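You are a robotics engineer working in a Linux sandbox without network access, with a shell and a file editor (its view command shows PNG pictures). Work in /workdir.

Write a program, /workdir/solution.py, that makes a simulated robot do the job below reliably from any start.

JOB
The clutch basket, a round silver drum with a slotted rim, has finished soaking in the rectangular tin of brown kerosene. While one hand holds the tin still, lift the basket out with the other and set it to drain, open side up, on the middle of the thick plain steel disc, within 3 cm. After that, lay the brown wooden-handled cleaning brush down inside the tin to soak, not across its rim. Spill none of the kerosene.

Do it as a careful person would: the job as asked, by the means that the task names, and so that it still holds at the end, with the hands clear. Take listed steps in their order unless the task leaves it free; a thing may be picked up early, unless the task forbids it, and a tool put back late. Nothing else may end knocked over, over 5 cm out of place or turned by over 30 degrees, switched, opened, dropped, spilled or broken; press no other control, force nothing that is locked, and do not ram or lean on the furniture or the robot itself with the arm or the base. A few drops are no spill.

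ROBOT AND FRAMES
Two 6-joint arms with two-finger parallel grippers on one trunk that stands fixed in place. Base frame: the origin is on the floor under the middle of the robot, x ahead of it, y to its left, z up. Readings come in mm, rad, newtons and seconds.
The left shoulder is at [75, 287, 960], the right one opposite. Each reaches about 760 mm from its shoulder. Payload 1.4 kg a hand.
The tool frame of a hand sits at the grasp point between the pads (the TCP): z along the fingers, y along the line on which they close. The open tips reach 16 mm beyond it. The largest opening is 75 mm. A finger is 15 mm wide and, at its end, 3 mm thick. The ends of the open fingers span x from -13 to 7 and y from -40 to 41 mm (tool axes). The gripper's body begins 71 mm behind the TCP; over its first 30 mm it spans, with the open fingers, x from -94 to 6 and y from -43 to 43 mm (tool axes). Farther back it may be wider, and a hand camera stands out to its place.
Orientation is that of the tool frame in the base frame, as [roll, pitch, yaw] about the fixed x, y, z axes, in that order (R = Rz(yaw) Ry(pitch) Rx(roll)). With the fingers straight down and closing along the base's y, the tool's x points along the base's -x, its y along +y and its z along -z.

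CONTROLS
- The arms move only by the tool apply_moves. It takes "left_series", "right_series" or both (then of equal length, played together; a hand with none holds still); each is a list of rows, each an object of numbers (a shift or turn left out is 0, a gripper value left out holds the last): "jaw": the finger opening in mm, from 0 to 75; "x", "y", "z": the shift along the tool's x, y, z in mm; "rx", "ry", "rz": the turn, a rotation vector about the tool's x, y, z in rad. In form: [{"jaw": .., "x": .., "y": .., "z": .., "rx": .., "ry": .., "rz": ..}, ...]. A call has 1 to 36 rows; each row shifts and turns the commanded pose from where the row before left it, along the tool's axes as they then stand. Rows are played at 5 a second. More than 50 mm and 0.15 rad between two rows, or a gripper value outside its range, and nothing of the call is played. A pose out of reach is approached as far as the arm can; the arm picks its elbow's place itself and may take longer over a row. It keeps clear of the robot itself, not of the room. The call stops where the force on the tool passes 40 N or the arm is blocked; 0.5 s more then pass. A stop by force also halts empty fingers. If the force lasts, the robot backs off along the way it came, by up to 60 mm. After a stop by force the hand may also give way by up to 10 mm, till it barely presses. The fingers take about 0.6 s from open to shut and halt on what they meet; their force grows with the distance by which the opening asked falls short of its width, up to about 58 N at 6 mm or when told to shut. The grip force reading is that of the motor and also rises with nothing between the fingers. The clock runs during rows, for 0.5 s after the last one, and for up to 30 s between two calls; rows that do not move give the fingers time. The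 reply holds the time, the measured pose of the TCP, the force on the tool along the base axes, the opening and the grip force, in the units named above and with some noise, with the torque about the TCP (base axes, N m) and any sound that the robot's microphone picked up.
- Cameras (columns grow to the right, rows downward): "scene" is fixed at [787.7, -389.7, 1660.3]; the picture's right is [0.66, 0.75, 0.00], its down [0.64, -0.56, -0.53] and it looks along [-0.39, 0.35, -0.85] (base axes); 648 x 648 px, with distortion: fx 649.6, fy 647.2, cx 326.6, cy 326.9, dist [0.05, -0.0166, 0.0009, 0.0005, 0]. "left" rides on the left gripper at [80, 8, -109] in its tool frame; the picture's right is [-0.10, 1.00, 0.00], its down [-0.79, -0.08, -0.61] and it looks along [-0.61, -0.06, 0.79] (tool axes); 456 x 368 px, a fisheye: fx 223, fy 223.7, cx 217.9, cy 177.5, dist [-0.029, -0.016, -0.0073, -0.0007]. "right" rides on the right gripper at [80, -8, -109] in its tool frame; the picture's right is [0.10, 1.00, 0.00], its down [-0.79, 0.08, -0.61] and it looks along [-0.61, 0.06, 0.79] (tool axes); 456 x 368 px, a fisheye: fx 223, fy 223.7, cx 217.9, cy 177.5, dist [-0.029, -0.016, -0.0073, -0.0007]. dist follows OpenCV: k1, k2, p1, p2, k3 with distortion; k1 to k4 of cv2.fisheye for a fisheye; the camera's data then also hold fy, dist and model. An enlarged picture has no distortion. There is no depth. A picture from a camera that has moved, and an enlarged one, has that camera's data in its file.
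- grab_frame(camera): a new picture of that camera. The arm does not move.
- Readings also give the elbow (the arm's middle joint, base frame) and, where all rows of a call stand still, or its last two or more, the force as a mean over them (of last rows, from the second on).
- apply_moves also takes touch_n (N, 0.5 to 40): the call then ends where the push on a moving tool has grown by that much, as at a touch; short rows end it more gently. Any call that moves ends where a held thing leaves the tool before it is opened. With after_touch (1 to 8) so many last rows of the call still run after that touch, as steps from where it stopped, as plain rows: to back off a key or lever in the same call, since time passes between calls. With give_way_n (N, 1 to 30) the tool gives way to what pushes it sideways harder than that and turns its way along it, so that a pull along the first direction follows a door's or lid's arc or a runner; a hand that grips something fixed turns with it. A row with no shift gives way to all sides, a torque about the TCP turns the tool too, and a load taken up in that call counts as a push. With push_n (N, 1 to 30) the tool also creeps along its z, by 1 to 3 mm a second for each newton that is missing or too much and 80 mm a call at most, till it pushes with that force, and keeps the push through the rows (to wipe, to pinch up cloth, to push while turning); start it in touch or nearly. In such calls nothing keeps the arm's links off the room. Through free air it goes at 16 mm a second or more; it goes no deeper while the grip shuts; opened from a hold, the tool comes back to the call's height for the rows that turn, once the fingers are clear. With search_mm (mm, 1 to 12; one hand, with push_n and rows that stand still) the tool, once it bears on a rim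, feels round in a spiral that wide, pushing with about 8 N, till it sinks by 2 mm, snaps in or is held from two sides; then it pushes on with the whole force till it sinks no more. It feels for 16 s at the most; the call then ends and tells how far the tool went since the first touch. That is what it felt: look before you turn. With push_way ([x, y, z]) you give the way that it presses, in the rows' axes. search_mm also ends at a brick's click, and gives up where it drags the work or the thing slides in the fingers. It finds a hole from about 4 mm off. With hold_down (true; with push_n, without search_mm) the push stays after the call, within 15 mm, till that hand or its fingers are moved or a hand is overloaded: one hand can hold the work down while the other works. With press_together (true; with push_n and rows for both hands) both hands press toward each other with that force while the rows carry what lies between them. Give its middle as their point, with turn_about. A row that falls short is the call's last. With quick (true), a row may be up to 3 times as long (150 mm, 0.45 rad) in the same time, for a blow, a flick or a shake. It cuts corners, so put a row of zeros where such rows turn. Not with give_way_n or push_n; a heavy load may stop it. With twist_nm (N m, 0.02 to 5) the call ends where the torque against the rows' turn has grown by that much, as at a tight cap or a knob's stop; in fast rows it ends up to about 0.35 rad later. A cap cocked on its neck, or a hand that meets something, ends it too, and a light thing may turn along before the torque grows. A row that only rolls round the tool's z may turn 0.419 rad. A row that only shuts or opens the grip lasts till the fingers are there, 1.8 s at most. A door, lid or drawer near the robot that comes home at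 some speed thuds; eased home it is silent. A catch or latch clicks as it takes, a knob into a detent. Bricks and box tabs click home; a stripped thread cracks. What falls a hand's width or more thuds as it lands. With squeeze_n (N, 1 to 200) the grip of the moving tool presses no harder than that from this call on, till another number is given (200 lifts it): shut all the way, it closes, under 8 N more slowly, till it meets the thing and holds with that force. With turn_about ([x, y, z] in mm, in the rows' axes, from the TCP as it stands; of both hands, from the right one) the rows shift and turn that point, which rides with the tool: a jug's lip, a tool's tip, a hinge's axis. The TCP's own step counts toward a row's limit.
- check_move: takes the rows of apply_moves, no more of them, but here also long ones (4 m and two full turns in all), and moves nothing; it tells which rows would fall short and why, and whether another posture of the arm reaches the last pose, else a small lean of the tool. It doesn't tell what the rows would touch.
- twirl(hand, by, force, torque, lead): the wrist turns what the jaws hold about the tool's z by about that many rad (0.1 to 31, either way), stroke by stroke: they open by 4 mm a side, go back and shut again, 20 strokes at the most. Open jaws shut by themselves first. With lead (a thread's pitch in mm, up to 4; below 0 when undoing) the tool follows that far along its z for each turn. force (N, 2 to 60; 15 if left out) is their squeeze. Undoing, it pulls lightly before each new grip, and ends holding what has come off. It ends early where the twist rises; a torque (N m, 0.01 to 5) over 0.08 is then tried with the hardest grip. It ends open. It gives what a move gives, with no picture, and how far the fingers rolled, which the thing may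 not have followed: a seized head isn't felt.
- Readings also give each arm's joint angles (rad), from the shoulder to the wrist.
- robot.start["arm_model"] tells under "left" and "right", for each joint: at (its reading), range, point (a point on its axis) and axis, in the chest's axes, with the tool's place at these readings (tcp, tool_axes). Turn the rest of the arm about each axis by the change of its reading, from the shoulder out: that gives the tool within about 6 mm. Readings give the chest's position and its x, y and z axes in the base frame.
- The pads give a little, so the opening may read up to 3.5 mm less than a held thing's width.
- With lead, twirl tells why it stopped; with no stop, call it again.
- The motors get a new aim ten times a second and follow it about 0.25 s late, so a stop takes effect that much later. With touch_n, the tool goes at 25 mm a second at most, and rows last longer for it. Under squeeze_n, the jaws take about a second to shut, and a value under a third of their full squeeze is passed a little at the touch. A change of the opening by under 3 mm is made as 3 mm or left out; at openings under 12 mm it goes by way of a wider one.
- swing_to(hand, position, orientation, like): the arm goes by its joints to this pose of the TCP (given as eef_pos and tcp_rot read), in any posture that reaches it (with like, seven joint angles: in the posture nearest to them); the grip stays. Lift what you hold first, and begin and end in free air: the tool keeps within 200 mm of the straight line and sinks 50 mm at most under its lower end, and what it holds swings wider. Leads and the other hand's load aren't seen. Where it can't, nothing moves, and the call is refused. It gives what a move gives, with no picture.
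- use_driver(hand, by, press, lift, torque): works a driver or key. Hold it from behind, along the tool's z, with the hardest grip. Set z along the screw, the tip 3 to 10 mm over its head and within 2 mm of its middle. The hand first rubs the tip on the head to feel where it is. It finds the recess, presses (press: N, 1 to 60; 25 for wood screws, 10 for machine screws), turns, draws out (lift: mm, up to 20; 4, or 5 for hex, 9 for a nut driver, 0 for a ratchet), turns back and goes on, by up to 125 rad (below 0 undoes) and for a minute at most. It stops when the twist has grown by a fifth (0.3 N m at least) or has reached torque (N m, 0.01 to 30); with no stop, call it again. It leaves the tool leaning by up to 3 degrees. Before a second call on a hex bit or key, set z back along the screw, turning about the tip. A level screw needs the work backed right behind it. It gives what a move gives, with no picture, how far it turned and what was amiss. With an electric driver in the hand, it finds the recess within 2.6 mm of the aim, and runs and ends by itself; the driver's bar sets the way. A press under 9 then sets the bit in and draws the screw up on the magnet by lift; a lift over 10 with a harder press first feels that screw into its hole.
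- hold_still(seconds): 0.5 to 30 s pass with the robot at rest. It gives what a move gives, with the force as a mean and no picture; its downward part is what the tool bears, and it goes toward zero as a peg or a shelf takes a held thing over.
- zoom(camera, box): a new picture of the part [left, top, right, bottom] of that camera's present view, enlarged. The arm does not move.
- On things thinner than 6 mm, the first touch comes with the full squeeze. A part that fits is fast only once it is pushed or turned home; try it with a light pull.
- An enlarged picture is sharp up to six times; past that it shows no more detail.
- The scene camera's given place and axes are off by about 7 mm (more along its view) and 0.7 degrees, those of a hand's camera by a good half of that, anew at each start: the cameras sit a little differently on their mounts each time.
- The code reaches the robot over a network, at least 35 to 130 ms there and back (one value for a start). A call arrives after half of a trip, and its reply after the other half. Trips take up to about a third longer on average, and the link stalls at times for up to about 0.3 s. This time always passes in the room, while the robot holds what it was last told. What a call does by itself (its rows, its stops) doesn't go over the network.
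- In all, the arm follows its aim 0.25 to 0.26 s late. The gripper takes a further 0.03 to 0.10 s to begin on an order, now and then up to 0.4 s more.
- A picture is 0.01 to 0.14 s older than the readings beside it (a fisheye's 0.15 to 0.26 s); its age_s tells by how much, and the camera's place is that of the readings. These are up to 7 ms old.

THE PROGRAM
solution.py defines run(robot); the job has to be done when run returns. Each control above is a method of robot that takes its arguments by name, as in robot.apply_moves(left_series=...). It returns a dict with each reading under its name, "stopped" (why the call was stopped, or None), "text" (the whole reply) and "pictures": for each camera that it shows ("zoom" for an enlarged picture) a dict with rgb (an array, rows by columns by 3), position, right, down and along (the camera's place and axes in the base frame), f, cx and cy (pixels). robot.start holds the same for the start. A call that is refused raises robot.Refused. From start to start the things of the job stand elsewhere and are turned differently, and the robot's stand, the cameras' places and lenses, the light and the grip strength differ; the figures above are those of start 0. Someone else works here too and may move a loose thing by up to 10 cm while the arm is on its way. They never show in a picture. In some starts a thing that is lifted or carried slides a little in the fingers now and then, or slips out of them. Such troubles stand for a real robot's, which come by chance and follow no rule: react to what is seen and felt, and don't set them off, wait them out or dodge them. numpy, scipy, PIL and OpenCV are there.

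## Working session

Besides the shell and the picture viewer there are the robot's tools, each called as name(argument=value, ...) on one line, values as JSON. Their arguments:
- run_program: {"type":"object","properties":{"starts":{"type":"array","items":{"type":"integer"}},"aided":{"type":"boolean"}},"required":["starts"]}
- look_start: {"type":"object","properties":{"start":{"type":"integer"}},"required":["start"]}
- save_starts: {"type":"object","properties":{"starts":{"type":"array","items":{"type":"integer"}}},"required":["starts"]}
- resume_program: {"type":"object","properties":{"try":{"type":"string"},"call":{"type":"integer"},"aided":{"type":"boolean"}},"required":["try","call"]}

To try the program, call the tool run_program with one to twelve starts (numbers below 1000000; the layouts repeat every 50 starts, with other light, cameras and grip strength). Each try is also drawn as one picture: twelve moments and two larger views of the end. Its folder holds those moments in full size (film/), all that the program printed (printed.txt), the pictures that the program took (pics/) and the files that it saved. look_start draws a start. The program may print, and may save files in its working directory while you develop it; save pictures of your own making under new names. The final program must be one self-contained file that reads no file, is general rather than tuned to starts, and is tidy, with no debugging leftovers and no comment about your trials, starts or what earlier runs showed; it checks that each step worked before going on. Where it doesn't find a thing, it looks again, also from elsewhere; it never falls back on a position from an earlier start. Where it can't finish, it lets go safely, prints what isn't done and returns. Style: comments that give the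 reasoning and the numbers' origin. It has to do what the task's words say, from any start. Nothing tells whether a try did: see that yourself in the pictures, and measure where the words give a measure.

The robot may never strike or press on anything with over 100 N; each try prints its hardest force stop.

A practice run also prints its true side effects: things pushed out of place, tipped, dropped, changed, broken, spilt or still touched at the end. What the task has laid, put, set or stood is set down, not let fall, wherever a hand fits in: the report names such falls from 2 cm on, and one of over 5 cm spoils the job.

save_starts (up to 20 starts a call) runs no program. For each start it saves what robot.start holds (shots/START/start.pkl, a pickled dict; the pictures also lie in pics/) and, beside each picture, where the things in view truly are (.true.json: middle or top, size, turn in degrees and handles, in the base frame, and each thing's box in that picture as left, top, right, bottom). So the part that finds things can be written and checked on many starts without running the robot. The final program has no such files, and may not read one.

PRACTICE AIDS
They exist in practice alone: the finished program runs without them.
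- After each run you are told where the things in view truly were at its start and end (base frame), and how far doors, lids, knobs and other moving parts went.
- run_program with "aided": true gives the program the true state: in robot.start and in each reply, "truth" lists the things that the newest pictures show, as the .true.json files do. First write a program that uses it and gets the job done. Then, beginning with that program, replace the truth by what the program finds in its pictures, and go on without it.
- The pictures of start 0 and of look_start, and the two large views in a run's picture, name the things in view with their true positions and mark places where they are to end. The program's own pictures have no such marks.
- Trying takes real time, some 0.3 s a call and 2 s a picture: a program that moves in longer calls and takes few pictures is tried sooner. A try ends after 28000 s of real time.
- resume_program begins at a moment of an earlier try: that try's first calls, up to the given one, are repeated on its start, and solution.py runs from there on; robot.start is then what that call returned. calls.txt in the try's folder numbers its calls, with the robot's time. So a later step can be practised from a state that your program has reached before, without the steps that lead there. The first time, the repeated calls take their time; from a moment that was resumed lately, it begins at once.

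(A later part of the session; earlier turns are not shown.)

```bash
cd /workdir && cat dev/build.sh dev/wrap.py dev/edit.py dev/lib.py dev/t_plan.py dev/exp5.py; cat dev/model.py | head -c 600; ls runs/013_start2
```

```text
#!/bin/bash
# usage: build.sh file...   (concatenates the library with the given files into solution.py)
cd /workdir; cat src/10_geometry.py src/20_vision.py src/30_hand.py src/40_job.py "$@" > solution.py; python3 -m py_compile solution.py


# ---- development logging only
import pickle, time, copy
np.set_printoptions(precision=1, suppress=True, linewidth=200)
LOG = open('log.txt', 'w'); REC = []; TRUTH = {}; NOW = [0]
def note(*a): print(f'{NOW[0]:5.1f}', *a, file=LOG, flush=True)
def D(a, b): return difference(a, b) * [1, 1, 1, 57.3, 57.3, 57.3]
def desc(p): return f"{p[:3,3]} az{azimuth(p):.0f} t{np.degrees(np.arccos(-p[2,2])):.0f}"
def tdesc(p): return f"{p[:3,3]} y{heading(p):.0f} p{-np.degrees(np.arcsin(p[2,0])):.0f} r{np.degrees(np.arcsin(p[2,1])):.0f}"
def tr(n):
    t = TRUTH.get(n)
    return '' if not t else f"T{t['centre']} y{t.get('yaw')} s{t.get('tilt')}"
def wrap(owner, name, after):
    old = getattr(owner, name)
    def new(*a, **k):
        try: r = old(*a, **k)
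        except Trouble as e:
            note('  !', name, e); raise
        after(r, *a, **k); return r
    setattr(owner, name, new)
_pic = Job.picture
def picture(self, camera):
    r = self.robot.grab_frame(camera=camera); TRUTH.clear()
    TRUTH.update({t['name'].split()[-1]: t for t in r.get('truth', [])})
    return r['pictures'][camera]
Job.picture = picture
_tr = Hand.take_readings
def take(self, reply): NOW[0] = reply.get('t', 0); _tr(self, reply)
Hand.take_readings = take
def rec(kind, view, **k):
    REC.append(dict(kind=kind, picture=dict(view.picture), camera=view.camera, tool=view.tool, doubt=view.doubt, open=view.open.copy(), truth=dict(TRUTH), **k))
    return len(REC) - 1
def a_spot(r, self, thing, view, area):
    n = rec('spot', view, name=thing.name, pose=thing.pose, area=area, tin=self.tin.pose, result=tuple(r))
    note(f'#{n} spot', thing.name, view.hand.name if view.hand else 'scene', f'm{r.merit:.2f}', tdesc(r.pose), 'hand', D(view.tool, r.tool), tr(thing.name))
wrap(Job, 'spot', a_spot)
_sh = Job.see_held
def see_held(self, hand, picture):
    global fit
    before = hand.pose @ hand.held; old = fit; got = []
    def f(*a, **k): got.append((a[0], old(*a, **k))); return got[-1][1]
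    fit = f
    try: _sh(self, hand, picture)
    finally: fit = old
    view, r = got[-1]
    n = rec('held', view, name=hand.carried.name, pose=before, tin=self.tin.pose, result=tuple(r))
    now = hand.pose @ inverse(r.tool) @ r.pose
    note(f'#{n} held', hand.carried.name, f'm{r.merit:.2f}', tdesc(now), 'slid', D(before, now), 'open', hand.opening, tr(hand.carried.name))
Job.see_held = see_held
wrap(Hand, 'touch_down', lambda r, h, p: note(h.name, f'touch {r:.1f}', D(p, h.pose)))
wrap(Hand, 'grip', lambda r, h, *a, **k: note(h.name, 'grip', h.opening))
wrap(Hand, 'release', lambda r, h, *a, **k: note(h.name, 'release', desc(h.pose)))
wrap(Hand, 'lower', lambda r, h, p: note(h.name, 'lowered', desc(p), D(p, h.pose)))
def a_move(r, h, p, *a, **k):
    if h.miss(p) > 6: note(h.name, 'MISS', desc(p), D(p, h.pose), np.degrees(h.load))
wrap(Hand, 'move', a_move)
wrap(Hand, 'play', lambda *a, **k: None)
_choose = choose
def choose(hand, options):
    p = _choose(hand, options); note(hand.name, 'plan', desc(p)); return p
_run = run
def run(robot):
    t0 = time.process_time()
    try: _run(robot)
    finally:
        note('cpu', round(time.process_time() - t0)); pickle.dump(REC, open('rec.pkl', 'wb'))
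def sub(f,a,b):
    f={'g':'src/10_geometry.py','v':'src/20_vision.py','h':'src/30_hand.py','j':'src/40_job.py'}.get(f,f)
    s=open(f).read(); assert s.count(a)==1,(f,a,s.count(a)); open(f,'w').write(s.replace(a,b))
def cut(f,a,b,new):
    f={'g':'src/10_geometry.py','v':'src/20_vision.py','h':'src/30_hand.py','j':'src/40_job.py'}.get(f,f)
    s=open(f).read(); assert s.count(a)==1,(f,a,s.count(a)); i=s.index(a); j=s.index(b,i) if b else len(s); open(f,'w').write(s[:i]+new+s[j:])
import sys,pickle,time,json,glob,os
from PIL import Image
exec(''.join(open(f'/workdir/src/{f}.py').read() for f in('10_geometry','20_vision','30_hand','40_job')))
np.set_printoptions(precision=1,suppress=True,linewidth=170)
def load(f):
    c=json.load(open(f.replace('.png','.json')))
    c={k:(np.array(v) if isinstance(v,list) else v) for k,v in c.items()}
    c['rgb']=np.array(Image.open(f).convert('RGB'));return c
def draw(v,shape,pose,im=None,col=(0,255,0),k=1):
    im=cv2.resize(v.picture['rgb'],None,fx=k,fy=k,interpolation=cv2.INTER_CUBIC) if im is None else im
    for p in (v.project(place(pose,shape.points))+.5)*k-.5: cv2.circle(im,(int(round(p[0])),int(round(p[1]))),0,col,-1)
    return im
from lib import *
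class Rb:
    start=pickle.load(open('shots/0/start.pkl','rb'))
L,R=Hand(Rb,'left'),Hand(Rb,'right')
def desc(p):
    z=p[:3,2];return f"az{azimuth(p):.0f} t{np.degrees(np.arccos(-z[2])):.0f}"
def ch(h,o):
    try: return choose(h,o)
    except Trouble: return None
def brush_plan(brush,tin):
    out=[];t0=time.time()
    for k in range(4):
        g=ch(L,handle_grasps(brush,tin))
        if g is None: out.append(f'y{heading(brush):.0f} NOGRASP');break
        skew=(azimuth(g)-heading(brush)+90)%180-90;x=(inverse(brush)@g)[0,3]
        out.append(f"[y{heading(brush):.0f} s{x:.0f} k{skew:.0f} {desc(g)}]")
        held=inverse(g)@brush@shift(x)@turn(z=skew)@shift(-x)
        p=ch(L,tin_placings(held,tin))
        if p is not None: out.append(f"tin {desc(p)} ");break
        p=choose(L,bench_placings(held,tin));brush=p@held
    else: out.append('LOOP')
    return ' '.join(out)+f' {time.time()-t0:.1f}s'
if __name__=='__main__':
  for s in map(int,sys.argv[1:]):
    T={t['name'].split()[-1]:t for t in json.load(open(f'shots/{s}/pics/000_scene.true.json'))['things']}
    tin=shift(*T['tin']['centre'][:2],835);basket=raised(tin,-29);disc=shift(*T['disc']['centre'][:2],786);brush=shift(*T['brush']['centre'][:2],772)@turn(z=T['brush']['yaw'])
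    t0=time.time();w=choose(L,wall_grasps(tin));g=choose(R,tab_grasps(basket,disc,tin,w))
    d=ch(R,disc_placings(g,inverse(g)@basket,disc,tin))
    print(s,tin[:2,3],desc(w),'|',desc(g),round(room_round(g,30,tin)),'|',desc(d) if d is not None else 'NONE',f'{time.time()-t0:.1f}s |',brush[:2,3],brush_plan(brush,tin),flush=True)

import pickle
np.set_printoptions(precision=1,suppress=True,linewidth=170)
def run(robot):
    robot.start.setdefault('arm_model',MODEL)
    L=Hand(robot,'left');p=L.pose
    for h in(0,10,20,30,40,50,60,80,100,120):
        try: L.step_to(raised(p,h),60)
        except Trouble as e: print(e)
        r=robot.grab_frame(camera='scene');T={t['name'].split()[-1]:t for t in r['truth']}['brush']
        print(h,L.pose[:3,3],L.opening,T['centre'],T['tilt'])
        if h in(0,30,50):
            c=View(r['pictures']['scene']).project(np.array(T['centre']));robot.zoom(camera='scene',box=[int(c[0]-70),int(c[1]-70),int(c[0]+70),int(c[1]+70)])

MODEL={'left': {'at': [0.42097, 0.07994, 0.0, 1.55893, 1.50151, 1.56294, 0.41905], 'range': [[-2.58309, 3.01942], [-1.53589, 2.05949], [0.0, 0.0], [0.03491, 3.05433], [-1.53589, 1.53589], [0.03491, 3.10669], [-2.05949, 2.05949]], 'point': [[60.0, 300.0, -40.9], [78.2, 291.8, 0.0], [78.2, 291.8, 0.0], [97.5, 283.2, 263.2], [324.3, 181.7, 306.3], [360.4, 165.5, 232.4], [324.3, 181.4, 197.0]], 'axis': [[0.0, 0.0, -1.0], [0.4086, 0.9127, 0.0], [0.0, 0.0, 0.0], [0.4086, 0.9127, 0.0], [0.4086, 0.9127, 0.0], [0.9127, -0.4086, 0.0011], [0.0022, 0.0076, 1.0]], 'slides': [False, False, False, False, Facalls.txt
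film
film.png
log.txt
pics
printed.txt
rec.pkl
solution.py
```

```bash
cd /workdir && cat runs/013_start2/log.txt | cut -c1-220 | head -230
```

```text
  0.0 #0 spot tin scene m0.68 [612.8  10.3 835. ] y0 p-0 r0 hand [ 0.   0.  -5.5  0.   0.   0. ] T[610.0, 20.0, 797.0] y-90.0 s0
  0.0 #1 spot brush scene m0.83 [515.5 234.4 772.5] y-125 p-1 r0 hand [  0.    0.  -10.3   0.    0.    0. ] T[512.0, 241.0, 767.0] y-125.0 s1
  0.0 #2 spot disc scene m0.93 [ 618.8 -336.1  786. ] y-0 p-0 r0 hand [  0.    0.  -11.5   0.    0.    0. ] T[612.0, -326.0, 773.0] y150.0 s0
  0.0 #3 spot basket scene m0.58 [610.2   7.1 806. ] y0 p-0 r0 hand [ 0.   0.  -2.9  0.   0.   0. ] T[610.0, 20.0, 785.0] y-90.0 s0
  6.2 left plan [592.4 115.5 825. ] az0 t28
 10.0 #4 spot tin left m0.62 [612.2  18.9 835. ] y1 p-0 r0 hand [-0.  -3.1 -6.9  1.8  1.6 -1.3] T[610.0, 20.0, 797.0] y-90.0 s0
 10.0 left plan [590.4 123.8 825. ] az1 t25
 11.4 #5 spot tin left m0.62 [612.5  18.6 835. ] y1 p-0 r0 hand [-0.   0.  -0.7 -0.   0.  -0. ] T[610.0, 20.0, 797.0] y-90.0 s0
 16.0 #6 spot tin left m0.54 [612.4  18.4 835. ] y1 p-0 r0 hand [ 0.   0.  -0.6  0.   0.2  0. ] T[610.0, 20.0, 797.0] y-90.0 s0
 19.1 left lowered [590.6 123.4 825. ] az1 t25 [ 0.3 -1.   1.4  0.   0.   0. ]
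 22.8 left grip 3.6
 24.2 right plan [595.1 -50.2 798.6] az-15 t42
 29.0 #7 spot tin right m0.25 [612.9  15.8 835. ] y2 p-0 r0 hand [-0.3  1.   2.   2.3 -1.8 -0.9] T[610.0, 20.0, 797.0] y-90.0 s0
 29.0 #8 spot basket right m0.65 [612.   12.1 806. ] y1 p-0 r0 hand [-0.7 -1.9 -0.3  4.1 -3.2 -0.5] T[610.0, 20.0, 785.0] y-90.0 s0
 31.1 #9 spot tin right m0.30 [612.2  17.  835. ] y2 p-0 r0 hand [ 0.   0.1  0.4  0.  -0.5 -0.1] T[610.0, 20.0, 797.0] y-90.0 s0
 31.1 #10 spot basket right m0.59 [610.4  16.1 806. ] y1 p-0 r0 hand [ 0.1  0.1 -1.6  0.1  0.1  0. ] T[610.0, 20.0, 785.0] y-90.0 s0
 31.1 right plan [627.2 -40.8 798.1] az16 t46
 38.3 right MISS [615.9 -40.8 911.8] az16 t46 [ 1.2  1.8  5.6  0.4 -0.4  0.3] [-0.   0.1 -0.9  0.2 -0.1 -0.1]
 38.3 #11 spot tin right m0.49 [615.4  16.3 835. ] y0 p-0 r0 hand [-0.3  0.1  5.9  0.3 -0.8  0.1] T[610.0, 20.0, 797.0] y-90.0 s0
 38.3 #12 spot basket right m0.72 [614.6  10.8 806. ] y2 p-0 r0 hand [ 0.2  0.2 -2.7 -0.4  0.3  0. ] T[610.0, 20.0, 785.0] y-90.0 s0
 40.0 right MISS [628.8 -45.9 900. ] az17 t46 [ 0.5  1.1  7.9  0.1 -0.7  0.1] [-0.2  0.5 -0.9  0.2 -0.3 -0.1]
 41.1 #13 spot tin right m0.39 [614.9  15.1 835. ] y1 p-0 r0 hand [ 0.   0.1  2.  -0.2 -0.3  0.1] T[610.0, 20.0, 797.0] y-90.0 s0
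 41.1 #14 spot basket right m0.60 [613.4  10.8 806. ] y1 p-0 r0 hand [ 0.1  0.  -1.   0.1  0.4  0. ] T[610.0, 20.0, 785.0] y-90.0 s0
 46.0 right lowered [630.  -46.1 804.1] az16 t46 [ 1.2  0.5  1.4  0.3 -0.   0. ]
 47.1 right touch 3.8 [ 5.9  3.4  3.8  0.9 -2.1  0.2]
 49.9 right grip 5.4
 54.0 right MISS [630.3 -47.8 812.9] az16 t46 [-5.4 -4.  -7.8 -1.1  1.4  0.2] [-0.2 -1.7 -1.1 -0.8  0.2  0.1]
 55.3   ! play the right hand stopped short: stopped in row 3 (right hand): the held thing left the tool; the commanded pose is now the measured one
 55.3   ! move the right hand stopped short: stopped in row 3 (right hand): the held thing left the tool; the commanded pose is now the measured one
 57.8 right release [637.3 -52.7 844.8] az16 t48
 60.6 #15 spot tin right m0.54 [613.5  15.2 835. ] y1 p-0 r0 hand [ 0.1 -0.   3.1  0.2 -0.  -0. ] T[610.0, 20.0, 797.0] y-90.0 s0
 60.6 #16 spot basket right m0.59 [606.4  -2.6 806. ] y3 p-0 r0 hand [ 0.1  0.1 -2.3 -0.2 -0.  -0.2] T[601.0, 5.0, 785.0] y-89.0 s0
 62.4 right plan [593.9 -60.5 798.1] az-12 t46
 65.6 #17 spot tin right m0.36 [614.1  17.3 835. ] y2 p-0 r0 hand [-0.  -0.1 -0.4  0.2 -0.1 -0. ] T[610.0, 20.0, 797.0] y-90.0 s0
 65.6 #18 spot basket right m0.64 [604.1  -1.  806. ] y3 p-0 r0 hand [ 0.1 -0.1 -3.6 -0.2 -0.1 -0. ] T[601.0, 5.0, 785.0] y-89.0 s0
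 70.6 #19 spot tin right m0.24 [611.6  14.8 835. ] y1 p-0 r0 hand [ 0.1  0.1  2.4  0.3 -0.3 -0. ] T[610.0, 20.0, 797.0] y-90.0 s0
 70.6 #20 spot basket right m0.59 [601.   -0.4 806. ] y3 p-0 r0 hand [ 0.2 -0.   0.2  0.3  0.3 -0.1] T[601.0, 5.0, 785.0] y-89.0 s0
 75.2 right lowered [588.5 -58.3 804.1] az-12 t46 [-0.6  0.2  1.1 -0.1  0.  -0.1]
 78.3 right touch -8.7 [ 3.2  1.2 -8.7  0.4 -0.7 -0.2]
 80.8 right grip 5.4
 84.9 right MISS [591.1 -57.4 800.5] az-12 t46 [-1.3 -2.8 -6.3 -0.5  0.7 -0.2] [ 0.4 -2.7 -0.2 -0.3 -0.9 -0.2]
102.0 right MISS [601.5 -53.6 900. ] az-12 t46 [-6.6 -2.8 -3.3 -0.8  1.4  0.1] [ 0.1 -3.2 -1.9 -4.   0.7  1.4]
102.0 right plan [ 608.8 -393.4  813.4] az-12 t47
111.3 right MISS [ 608.8 -393.4  900. ] az-12 t47 [-4.9  1.1 -3.3  0.2  1.4  0. ] [ 0.  -2.1 -2.2 -4.  -1.7  1.5]
111.3 #21 held basket m0.21 [ 612.4 -334.1  906.3] y3 p-0 r-1 slid [-1.9  1.  -5.9 -1.1 -1.6 -0.1] open 5.4 T[615.0, -334.0, 891.0] y-89.0 s1
111.3 #22 spot disc right m0.83 [ 611.9 -324.5  786. ] y-1 p-0 r0 hand [-0.5 -0.4  8.1  0.7  0.3  0.1] T[612.0, -326.0, 773.0] y150.0 s0
111.3 right plan [ 602.  -381.8  813.4] az-12 t47
116.0 right MISS [ 602.  -381.8  900. ] az-12 t47 [-5.9  0.6 -4.9  0.1  1.7  0.3] [ 0.1 -3.  -1.6 -4.  -1.3  1.6]
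116.0 #23 held basket m0.16 [ 603.6 -323.   906.2] y3 p-2 r-1 slid [-2.6  0.9 -4.4 -0.8 -3.4  0. ] open 5.4 T[607.0, -324.0, 881.0] y-90.0 s2
116.0 #24 spot disc right m0.70 [ 611.5 -322.7  786. ] y-1 p-0 r0 hand [ 0.  -0.1  0.6  0.2  0.3 -0. ] T[612.0, -326.0, 773.0] y150.0 s0
119.4   ! lower something is in the way of the right hand
122.2 right MISS [ 591.1 -377.7  900. ] az-12 t44 [-4.6  0.8 -4.8  0.1  1.3  0. ] [ 0.1 -2.9 -1.9 -4.  -1.3  1.6]
122.2 right plan [ 602.  -380.1  813.4] az-12 t47
126.0 right MISS [ 602.  -380.1  900. ] az-12 t47 [-5.6  1.6 -3.4  0.   1.4  0. ] [ 0.  -2.3 -2.2 -4.  -1.4  1.6]
126.0 #25 held basket m0.16 [ 603.3 -320.3  907.4] y3 p-2 r-1 slid [-3.   0.9 -4.6 -0.8 -3.6  0.1] open 5.4 T[607.0, -320.0, 881.0] y-89.0 s1
126.0 #26 spot disc right m0.72 [ 613.1 -321.9  786. ] y-1 p-0 r0 hand [ 0.7  0.7 -0.   0.2 -0.2 -0.1] T[612.0, -326.0, 773.0] y150.0 s0
134.6 right lowered [ 603.  -379.2  823.4] az-12 t47 [-2.6  1.1 -1.5  0.2  0.7  0.1]
136.0 right touch 5.9 [ 4.8  1.1  5.9  0.2 -1.5  0. ]
138.7 right release [ 607.2 -377.7  818.8] az-12 t48
141.7 #27 spot basket right m0.56 [ 615.7 -319.   829. ] y2 p-0 r0 hand [ 0.1 -0.1 -0.3 -0.6 -0.2  0. ] T[619.0, -321.0, 808.0] y-89.0 s0
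147.5 left release [589.8 116.  820.7] az2 t25
149.5 #28 spot tin left m0.62 [611.2  16.3 835. ] y1 p-0 r0 hand [ 0.2  0.1  0.3  0.1 -0.2  0.2] T[610.0, 20.0, 797.0] y-90.0 s0
151.4 left plan [544.1 275.5 776.2] az-95 t37
159.1 #29 spot brush left m0.72 [511.1 246.5 772.5] y-124 p-1 r0 hand [-0.   0.   0.8  0.1  0.2 -0.1] T[512.0, 241.0, 767.0] y-125.0 s1
159.1 left plan [527.9 271.4 776.7] az56 t13
170.3 #30 spot brush left m0.75 [510.2 243.  772.5] y-124 p-1 r0 hand [ 0.1  0.2 -0.5  0.3 -0.2 -0. ] T[512.0, 241.0, 767.0] y-125.0 s1
175.9 #31 spot brush left m0.74 [510.1 240.8 772.5] y-124 p-1 r0 hand [ 0.   0.1 -2.3  0.2 -0.1  0. ] T[512.0, 241.0, 767.0] y-125.0 s1
181.6 left lowered [527.  265.7 782.7] az56 t13 [ 0.7 -0.2 -1.4  0.2 -0.  -0.1]
184.9 left touch -8.3 [ 1.6 -0.5 -8.3 -0.1 -0.4  0.1]
187.3 left grip 20.2
189.6   ! play the left hand stopped short: stopped in row 6 (left hand): the held thing left the tool; the commanded pose is now the measured one
189.6   ! move the left hand stopped short: stopped in row 6 (left hand): the held thing left the tool; the commanded pose is now the measured one
191.9 left release [521.  274.  851.5] az56 t14
194.4 left MISS [521. 274. 900.] az56 t14 [-0.6  1.9  5.6  0.4 -0.2 -0.3] [-0.1 -0.1 -0.3  0.1  0.   0. ]
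194.4 #32 spot brush left m0.74 [505.9 252.6 772.5] y-124 p-1 r0 hand [ 0.  -0.   1.7  0.4 -0.3 -0. ] T[507.0, 251.0, 767.0] y-125.0 s1
197.1 left plan [522.7 277.5 776.7] az56 t13
199.8 #33 spot brush left m0.75 [506.8 254.7 772.5] y-124 p-1 r0 hand [ 0.1  0.  -2.3  0.1 -0.1  0. ] T[507.0, 251.0, 767.0] y-125.0 s1
202.4 #34 spot brush left m0.73 [504.8 252.2 772.5] y-124 p-1 r0 hand [-0.  -0.2  2.8 -0.  -0.   0. ] T[507.0, 251.0, 767.0] y-125.0 s1
205.8 left lowered [521.7 277.1 782.7] az56 t13 [-0.8  0.9 -1.4 -0.1  0.1  0.2]
208.9 left touch -6.8 [-0.8  0.5 -6.8  0.1 -0.  -0.2]
211.4 left grip 20.2
213.6   ! play the left hand stopped short: stopped in row 6 (left hand): the held thing left the tool; the commanded pose is now the measured one
213.6   ! move the left hand stopped short: stopped in row 6 (left hand): the held thing left the tool; the commanded pose is now the measured one
215.7 left release [515.6 277.5 856.8] az56 t12
217.3 #35 spot brush left m0.74 [498.2 262.6 772.5] y-124 p-1 r0 hand [-0.   0.1 -2.7  0.1 -0.1  0. ] T[498.0, 262.0, 767.0] y-125.0 s1
219.5 left plan [515.2 287.4 776.1] az-94 t42
229.5 #36 spot brush left m0.66 [498.5 270.4 772.5] y-125 p-1 r0 hand [-0.  -0.4  4.7 -0.6  0.  -0. ] T[498.0, 262.0, 767.0] y-125.0 s1
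229.5   ! move the left hand does not reach that far
232.4 left plan [515.6 295.1 776.1] az-95 t42
235.0 #37 spot brush left m0.70 [498.4 269.4 772.5] y-125 p-1 r0 hand [ 0.   0.1  1.3  0.  -0.   0. ] T[498.0, 262.0, 767.0] y-125.0 s1
235.0   ! move the left hand does not reach that far
238.1 left plan [515.6 294.1 776.1] az-95 t42
240.8 #38 spot brush left m0.70 [496.6 267.4 772.5] y-125 p-1 r0 hand [-0.  -0.   1.1 -0.   0.1  0. ] T[498.0, 262.0, 767.0] y-125.0 s1
240.8   ! move the left hand does not reach that far
243.9 left plan [519.6 300.1 776.4] az-95 t37
246.4 #39 spot brush left m0.76 [498.8 266.7 772.5] y-125 p-1 r0 hand [-0.1  0.1 -1.3  0.3  0.2 -0. ] T[498.0, 262.0, 767.0] y-125.0 s1
246.4   ! move the left hand does not reach that far
249.6 left plan [521.8 299.5 776.4] az-95 t37
252.0 #40 spot brush left m0.75 [497.9 266.5 772.5] y-125 p-1 r0 hand [ 0.1  0.   0.7 -0.1  0.1  0. ] T[498.0, 262.0, 767.0] y-125.0 s1
252.0   ! move the left hand does not reach that far
255.1 left plan [520.9 299.3 776.4] az-95 t37
258.0 #41 spot brush left m0.74 [497.8 266.4 772.5] y-125 p-1 r0 hand [ 0.   0.  -0.8  0.2  0.2 -0. ] T[498.0, 262.0, 767.0] y-125.0 s1
258.0   ! move the left hand does not reach that far
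261.4 left plan [520.8 299.2 776.4] az-95 t37
264.4 #42 spot brush left m0.74 [497.6 267.7 772.5] y-125 p-1 r0 hand [ 0.  -0.1 -0.3  0.1  0.1 -0. ] T[498.0, 262.0, 767.0] y-125.0 s1
264.4   ! move the left hand does not reach that far
272.2 cpu 49
```

```bash
cd /workdir && sed -n 138,152p runs/013_start2/calls.txt | cut -c1-250; dev/build.sh dev/model.py dev/exp5.py; cat runs/013_start2/printed.txt
```

```text
138 179.5 s apply_moves
139 180.7 s apply_moves
140 181.6 s apply_moves
141 183.0 s apply_moves
142 184.0 s apply_moves
143 184.9 s apply_moves
144 186.1 s apply_moves
145 187.3 s apply_moves
146 189.6 s apply_moves
147 190.7 s apply_moves
148 191.9 s apply_moves
149 193.5 s apply_moves
150 194.4 s apply_moves
151 194.5 s grab_frame
152 197.1 s apply_moves
Trying again: the right hand stopped short: stopped in row 3 (right hand): the held thing left the tool; the commanded pose is now the measured one
Trying again: something is in the way of the right hand
Trying again: the left hand stopped short: stopped in row 6 (left hand): the held thing left the tool; the commanded pose is now the measured one
Trying again: the left hand stopped short: stopped in row 6 (left hand): the held thing left the tool; the commanded pose is now the measured one
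Trying again: the left hand does not reach that far
Trying again: the left hand does not reach that far
Trying again: the left hand does not reach that far
Trying again: the left hand does not reach that far
Trying again: the left hand does not reach that far
Trying again: the left hand does not reach that far
Trying again: the left hand does not reach that far
Not done: the brush is not in the tin (the left hand does not reach that far).
```

resume_program(try="013_start2", call=145, aided=true)

```text
start 2: the program ran to its end; ended at 199 s after 23 calls; force stops 0; side effects: none; picture: runs/014_start2/film.png
truly, at the start (base frame, mm): clutch basket middle [610.0, 20.0, 785.0], turned -90.0 degrees; kerosene wash tin middle [610.0, 20.0, 797.0], turned -90.0 degrees; steel anvil disc middle [612.0, -326.0, 773.0], turned 150.0 degrees; cleaning brush middle [512.0, 241.0, 767.0], turned -125.0 degrees
truly, at the end (base frame, mm): clutch basket middle [619.0, -321.0, 808.0], turned -89.0 degrees; kerosene wash tin middle [610.0, 20.0, 797.0], turned -90.0 degrees; steel anvil disc middle [612.0, -326.0, 773.0], turned 150.0 degrees; cleaning brush middle [508.0, 250.0, 767.0], turned -124.0 degrees
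truly, parts that move: main bearing ring turns from 0 (shut) to 360 (open) degrees: 0 at the start, 0 to 0 on the way, 0 at the end
0 [525.5 267.7 779.5] 20.2 [507.0, 244.0, 768.0] 1
10 [526.6 268.4 791.7] 20.2 [508.0, 245.0, 780.0] 0
the left hand stopped short: stopped in row 2 (left hand): the held thing left the tool; the commanded pose is now the measured one
20 [525.1 268.2 800.4] 0.0 [508.0, 250.0, 767.0] 1
30 [523.1 268.  805.2] 0.0 [508.0, 250.0, 767.0] 1
40 [524.6 267.6 819.5] 0.0 [508.0, 250.0, 767.0] 1
50 [524.7 268.3 827. ] 0.0 [508.0, 250.0, 767.0] 1
60 [524.6 268.  836.7] 0.0 [508.0, 250.0, 767.0] 1
80 [524.8 267.8 857.2] 0.0 [508.0, 250.0, 767.0] 1
100 [524.9 268.1 877.1] 0.0 [508.0, 250.0, 767.0] 1
120 [523.4 267.9 896. ] 0.0 [508.0, 250.0, 767.0] 1
```

```bash
cd /workdir && ls runs/014_start2/pics; cat runs/014_start2/calls.txt | tail -25; cat dev/mont.py
```

```text
176_scene.json
176_scene.png
177_zoom.json
177_zoom.png
179_scene.json
179_scene.png
181_scene.json
181_scene.png
183_scene.json
183_scene.png
184_zoom.json
184_zoom.png
186_scene.json
186_scene.png
188_scene.json
188_scene.png
189_zoom.json
189_zoom.png
191_scene.json
191_scene.png
193_scene.json
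193_scene.png
195_scene.json
195_scene.png
197_scene.json
197_scene.png
144 186.1 s apply_moves
145 187.3 s apply_moves
146 188.3 s apply_moves
147 188.3 s grab_frame
148 188.4 s zoom
149 189.6 s apply_moves
150 189.6 s grab_frame
151 190.9 s apply_moves
152 190.9 s grab_frame
153 192.1 s apply_moves
154 192.2 s grab_frame
155 192.3 s zoom
156 193.2 s apply_moves
157 193.3 s grab_frame
158 194.3 s apply_moves
159 194.3 s grab_frame
160 194.4 s zoom
161 195.4 s apply_moves
162 195.4 s grab_frame
163 196.6 s apply_moves
164 196.7 s grab_frame
165 197.9 s apply_moves
166 197.9 s grab_frame
167 199.1 s apply_moves
168 199.1 s grab_frame
import sys
from PIL import Image
out,cols,size=sys.argv[1],int(sys.argv[2]),int(sys.argv[3]);fs=sys.argv[4:]
ims=[Image.open(f).convert('RGB') for f in fs]
ims=[i.resize((size,int(size*i.height/i.width)),Image.LANCZOS) for i in ims]
h=max(i.height for i in ims)
M=Image.new('RGB',(size*cols,h*((len(ims)+cols-1)//cols)))
for k,i in enumerate(ims): M.paste(i,(size*(k%cols),h*(k//cols)))
M.save(out)
```

```bash
cd /workdir && python3 dev/mont.py dev/a.png 2 600 runs/014_start2/pics/177_zoom.png runs/014_start2/pics/184_zoom.png
```

```text
(no output)
```

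View /workdir/dev/a.png

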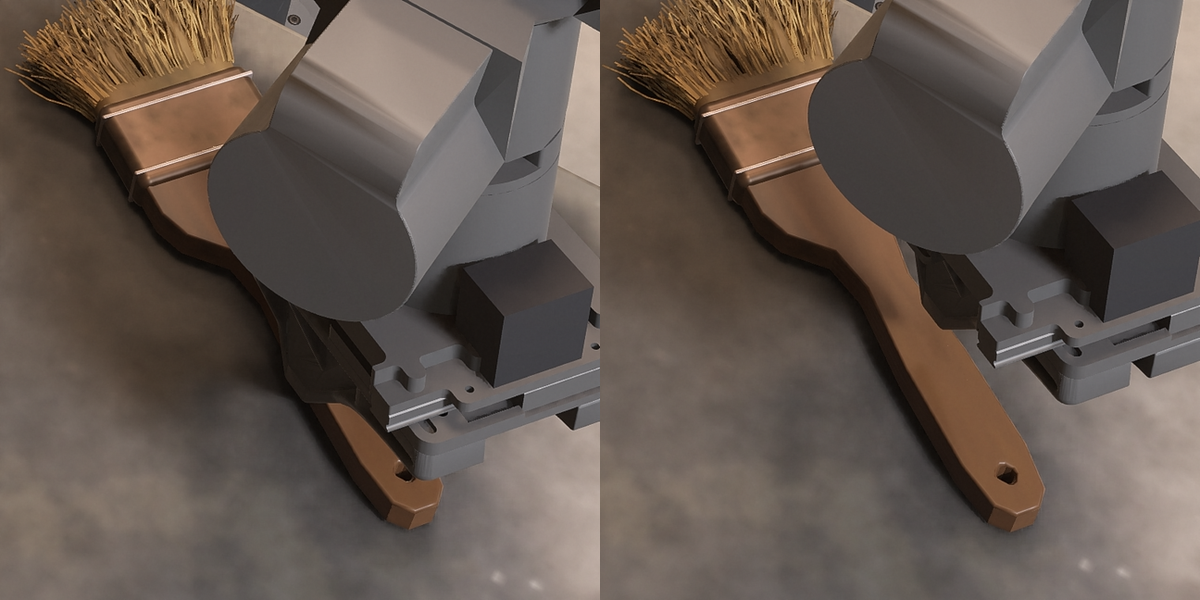

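```bash
cd /workdir && sed -n '/left release/,$p' runs/013_start1/log.txt | cut -c1-200 | head -60; echo; sed -n '/left release/,$p' runs/013_start17/log.txt | cut -c1-200 | tail -22
```

```text
 83.8 left release [593.2  67.9 826.4] az3 t31
 86.7 #14 spot tin left m0.51 [620.  -40.6 835. ] y2 p-0 r0 hand [-0.1  0.5 -0.5  0.1 -0.4 -0.2] T[610.0, -31.0, 797.0] y-90.0 s0
 88.6 left plan [697.6 209.7 776.1] az-36 t40
 95.1 #15 spot brush left m0.75 [680.4 236.4 772.5] y106 p-1 r0 hand [-0.   0.2  2.4 -0.4  0.1 -0.2] T[684.0, 243.0, 767.0] y105.0 s1
 95.1 left plan [688.7 207.5 776.1] az-34 t40
 98.6 #16 spot brush left m0.76 [680.1 232.2 772.5] y106 p-1 r0 hand [ 0.   0.1  0.1 -0.4  0.1 -0. ] T[684.0, 243.0, 767.0] y105.0 s1
102.0 #17 spot brush left m0.76 [681.8 235.9 772.5] y106 p-1 r0 hand [ 0.  -0.1  0.1  0.4 -0.1 -0. ] T[684.0, 243.0, 767.0] y105.0 s1
111.1 left lowered [690.2 207.  782.1] az-34 t40 [ 2.  -0.4  2.3 -0.1 -0.5 -0.1]
112.6 left touch -0.6 [ 1.2  0.1 -0.6 -0.1 -0.6  0.1]
115.2 left grip 19.8
118.7 #18 held brush m0.29 [635.9 227.7 897.3] y146 p-4 r-0 slid [ 0.3 -1.3  5.8  1.2  1.8 -0. ] open 19.8 T[642.0, 227.0, 885.0] y146.0 s3
118.7 left plan [476.2 324.5 780.7] az95 t45
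133.6 left lowered [476.2 324.5 790.7] az95 t45 [-2.5  0.7 -0.4  0.1  0.5  0.1]
135.2 left touch 1.9 [ 1.3 -0.8  1.9 -0.1 -0.5 -0.3]
138.5 left release [476.9 324.1 783.8] az95 t45
141.9 #19 spot brush left m0.46 [485.3 306.2 772.5] y-85 p-1 r0 hand [ 0.1 -0.2  1.1 -0.1 -0.1 -0.1] T[478.0, 297.0, 767.0] y-85.0 s1
144.0 left plan [480.7 356.1 775.8] az-85 t42
154.5 #20 spot brush left m0.69 [464.8 297.5 772.5] y-85 p-1 r0 hand [ 0.   0.1  0.4 -0.4 -0.2 -0. ] T[478.0, 297.0, 767.0] y-85.0 s1
154.5 left plan [460.  347.4 775.8] az-85 t42
158.8 #21 spot brush left m0.72 [464.1 297.  772.5] y-85 p-1 r0 hand [ 0.   0.   1.2 -0.3 -0.   0. ] T[478.0, 297.0, 767.0] y-85.0 s1
161.3 #22 spot brush left m0.74 [465.9 296.8 772.5] y-85 p-1 r0 hand [-0.1  0.   1.8 -0.   0.1 -0. ] T[478.0, 297.0, 767.0] y-85.0 s1
169.0 left lowered [461.3 346.7 781.8] az-85 t42 [-0.6 -0.4 -2.  -0.1  0.3 -0. ]
171.3 left touch -2.5 [ 0.3  0.2 -2.5  0.  -0.1 -0.1]
174.0 left grip 19.8
176.4 #23 held brush m0.36 [458.5 296.6 894.6] y-85 p-2 r-1 slid [-5.2 -0.3  1.2 -0.8  0.4  0.1] open 19.8 T[466.0, 294.0, 889.0] y-86.0 s2
176.4 left plan [566.4  33.2 862.4] az-53 t30
183.2 #24 held brush m0.37 [582.4  -7.8 896.3] y-54 p12 r-0 slid [-1.   1.3 -1.8  1.3  0.8 -0.3] open 19.8 T[587.0, 0.0, 886.0] y-54.0 s11
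183.2 #25 spot tin left m0.43 [608.9 -43.9 835. ] y1 p-0 r0 hand [ 0.1  0.  -0.7 -0.  -0.2 -0.1] T[610.0, -31.0, 797.0] y-90.0 s0
183.2 left plan [557.4  29.9 862.9] az-54 t32
186.8 #26 held brush m0.36 [579.  -11.7 903. ] y-55 p8 r-0 slid [ 0.3 -0.6  2.6 -1.7 -1.3  0. ] open 19.8 T[583.0, -4.0, 890.0] y-55.0 s9
186.8 #27 spot tin left m0.44 [609.3 -43.7 835. ] y1 p-0 r0 hand [-0.  -0.   0.2 -0.1 -0.3 -0. ] T[610.0, -31.0, 797.0] y-90.0 s0
193.5 left lowered [557.8  30.3 862.1] az-54 t30 [ 1.6 -0.6  0.7  0.  -0.2  0.1]
198.5 left lowered [572.3  10.  862.1] az-54 t30 [-1.6  2.5  1.8  0.4  0.6 -0. ]
202.0   ! lower something is in the way of the left hand
205.1 left MISS [562.3   7.4 900. ] az-54 t31 [-0.4 -2.7  5.3 -0.6 -0.2 -0.5] [ 0.2 -0.9 -0.4 -0.8 -0.7  0.1]
205.1 left plan [557.8  30.3 862.1] az-54 t30
208.2 #28 held brush m0.37 [580.7  -9.  901.4] y-54 p11 r0 slid [ 0.1  0.9 -1.6  1.1  0.6  0.3] open 19.8 T[583.0, -4.0, 890.0] y-55.0 s11
208.2 #29 spot tin left m0.44 [616.2 -46.5 835. ] y2 p-0 r0 hand [-0.4  0.2 -1.1  0.5 -0.3 -0.3] T[617.0, -37.0, 797.0] y-89.0 s0
212.3   ! lower something is in the way of the left hand
213.7 left plan [562.9  25.8 862.7] az-53 t31
214.9 #30 held brush m0.34 [583.1 -13.4 903.3] y-53 p11 r0 slid [ 0.1  0.1 -1.5  1.   0.6  0.2] open 19.8 T[587.0, -7.0, 894.0] y-53.0 s9
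214.9 #31 spot tin left m0.46 [615.4 -49.1 835. ] y2 p-0 r0 hand [ 0.1  0.2 -1.   0.3 -0.2  0.1] T[617.0, -37.0, 797.0] y-89.0 s0
216.7   ! lower something is in the way of the left hand
218.6 left plan [562.3  23.6 863.3] az-54 t32
220.6 #32 held brush m0.38 [585.6 -17.5 902.6] y-53 p10 r0 slid [-0.1  0.1 -0.   0.3 -0.  -0. ] open 19.8 T[589.0, -12.0, 896.0] y-54.0 s8
220.6 #33 spot tin left m0.50 [615.7 -47.8 835. ] y2 p-0 r0 hand [-0.  -0.1  0.7 -0.1 -0.2 -0. ] T[617.0, -37.0, 797.0] y-89.0 s0
225.7 left lowered [562.6  24.9 863.2] az-54 t32 [ 0.3 -1.   1.6 -0.3 -0.3 -0. ]
231.0 left MISS [577.6   4.9 863.2] az-54 t32 [-2.5  2.8 -5.9  0.7  0.8  0.1] [ 0.4 -0.4 -1.1 -2.8 -0.9  0.2]
231.0 left lowered [577.6   4.9 863.2] az-54 t32 [-2.5  2.8 -5.9  0.7  0.8  0.1]
233.7   ! lower something is in the way of the left hand
236.8 left plan [562.6  24.9 863.2] az-54 t32
238.0 #34 held brush m0.37 [587.9 -16.9 905.2] y-53 p9 r-0 slid [ 0.6 -0.7  1.  -0.8 -0.8 -0. ] open 19.8 T[590.0, -12.0, 896.0] y-54.0 s8
238.0 #35 spot tin left m0.47 [622.5 -53.1 835. ] y3 p-0 r0 hand [ 0.  -0.1 -0.6  0.2 -0.   0.1] T[622.0, -44.0, 797.0] y-88.0 s0
241.4   ! lower something is in the way of the left hand
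242.6 left plan [567.7  19.  863. ] az-52 t31
243.8 #36 held brush m0.36 [574.8 -21.5 902.1] y-53 p9 r-0 slid [-0.3 -0.1  0.7 -0.4 -0.3 -0.1] open 19.8 T[578.0, -14.0, 892.0] y-53.0 s9
243.8 #37 spot tin left m0.44 [621.4 -55.1 835. ] y3 p-0 r0 hand [ 0.1  0.1 -0.2  0.  -0.   0.1] T[622.0, -44.0, 797.0] y-88.0 s0
248.2 left lowered [566.9  17.1 862.7] az-52 t31 [-0.9 -1.   1.2 -0.1 -0.1  0.2]
248.2   ! lower the left hand does not reach that far
254.4 left MISS [459.4 346.7 900. ] az-85 t42 [ 5.   4.7  8.5  1.5 -1.6 -0.1] [ 0.2 -0.3 -0.7 -0.2 -0.9  0.2]

 75.6 left release [543.2 124.1 820.3] az2 t15
 78.5 #13 spot tin left m0.64 [567.   17.4 835. ] y1 p-0 r0 hand [-0.1  0.  -0.8  0.  -0.2 -0.1] T[560.0, 20.0, 797.0] y-90.0 s0
 81.0 left plan [433.3 301.5 776.8] az2 t32
 83.9 #14 spot brush left m0.68 [463.2 298.7 772.5] y3 p-1 r0 hand [ 0.2  0.1 -0.8  0.2 -0.3  0.3] T[460.0, 300.0, 767.0] y2.0 s1
 88.3 #15 spot brush left m0.71 [462.2 297.5 772.5] y3 p-1 r0 hand [ 0.1  0.1 -0.9  0.  -0.2  0. ] T[460.0, 300.0, 767.0] y2.0 s1
 93.1 left lowered [432.2 295.8 782.8] az3 t32 [ 0.   1.6 -0.6  0.1  0.2 -0.2]
 95.2 left touch -3.5 [ 0.   0.5 -3.5  0.1 -0.1 -0.3]
 98.0 left grip 20.0
101.3 #16 held brush m0.37 [463.7 296.4 899.9] y4 p-2 r-0 slid [ 0.6 -1.3 -0.4 -0.  -0.7  1.4] open 20.0 T[461.0, 296.0, 895.0] y2.0 s1
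101.3 left plan [522.6  74.4 856.1] az-55 t20
104.9 #17 held brush m0.33 [532.7  52.9 902.9] y-54 p14 r0 slid [-0.4  2.3 -0.1  3.8  2.5 -0.3] open 20.0 T[532.0, 53.0, 894.0] y-56.0 s14
104.9 #18 spot tin left m0.61 [562.5  16.8 835. ] y1 p-0 r0 hand [ 0.3  0.  -0.1 -0.3 -0.1  0.1] T[560.0, 20.0, 797.0] y-90.0 s0
109.9 left lowered [518.2  71.9 854.1] az-55 t25 [-0.2 -1.1  2.2 -0.2 -0.3 -0. ]
115.2 left lowered [533.   51.8 854.1] az-55 t25 [-0.5  2.9 -2.4  0.4  0.2  0.3]
121.1 left lowered [533.   51.8 805.1] az-55 t25 [-0.8  0.4 -2.7  0.2  0.1 -0.2]
123.4 left release [532.3  52.3 801.8] az-55 t25
126.6 #19 spot tin left m0.63 [562.7  14.8 835. ] y1 p-0 r0 hand [-0.   0.1 -0.1 -0.1 -0.   0. ] T[561.0, 18.0, 797.0] y-90.0 s0
126.6 #20 spot brush left m0.54 [541.5  40.2 789.6] y-54 p-7 r-0 hand [-0.2  0.3 -2.6  0.2  0.2  0.1] T[546.0, 38.0, 780.0] y-56.0 s7
133.0 cpu 16
```

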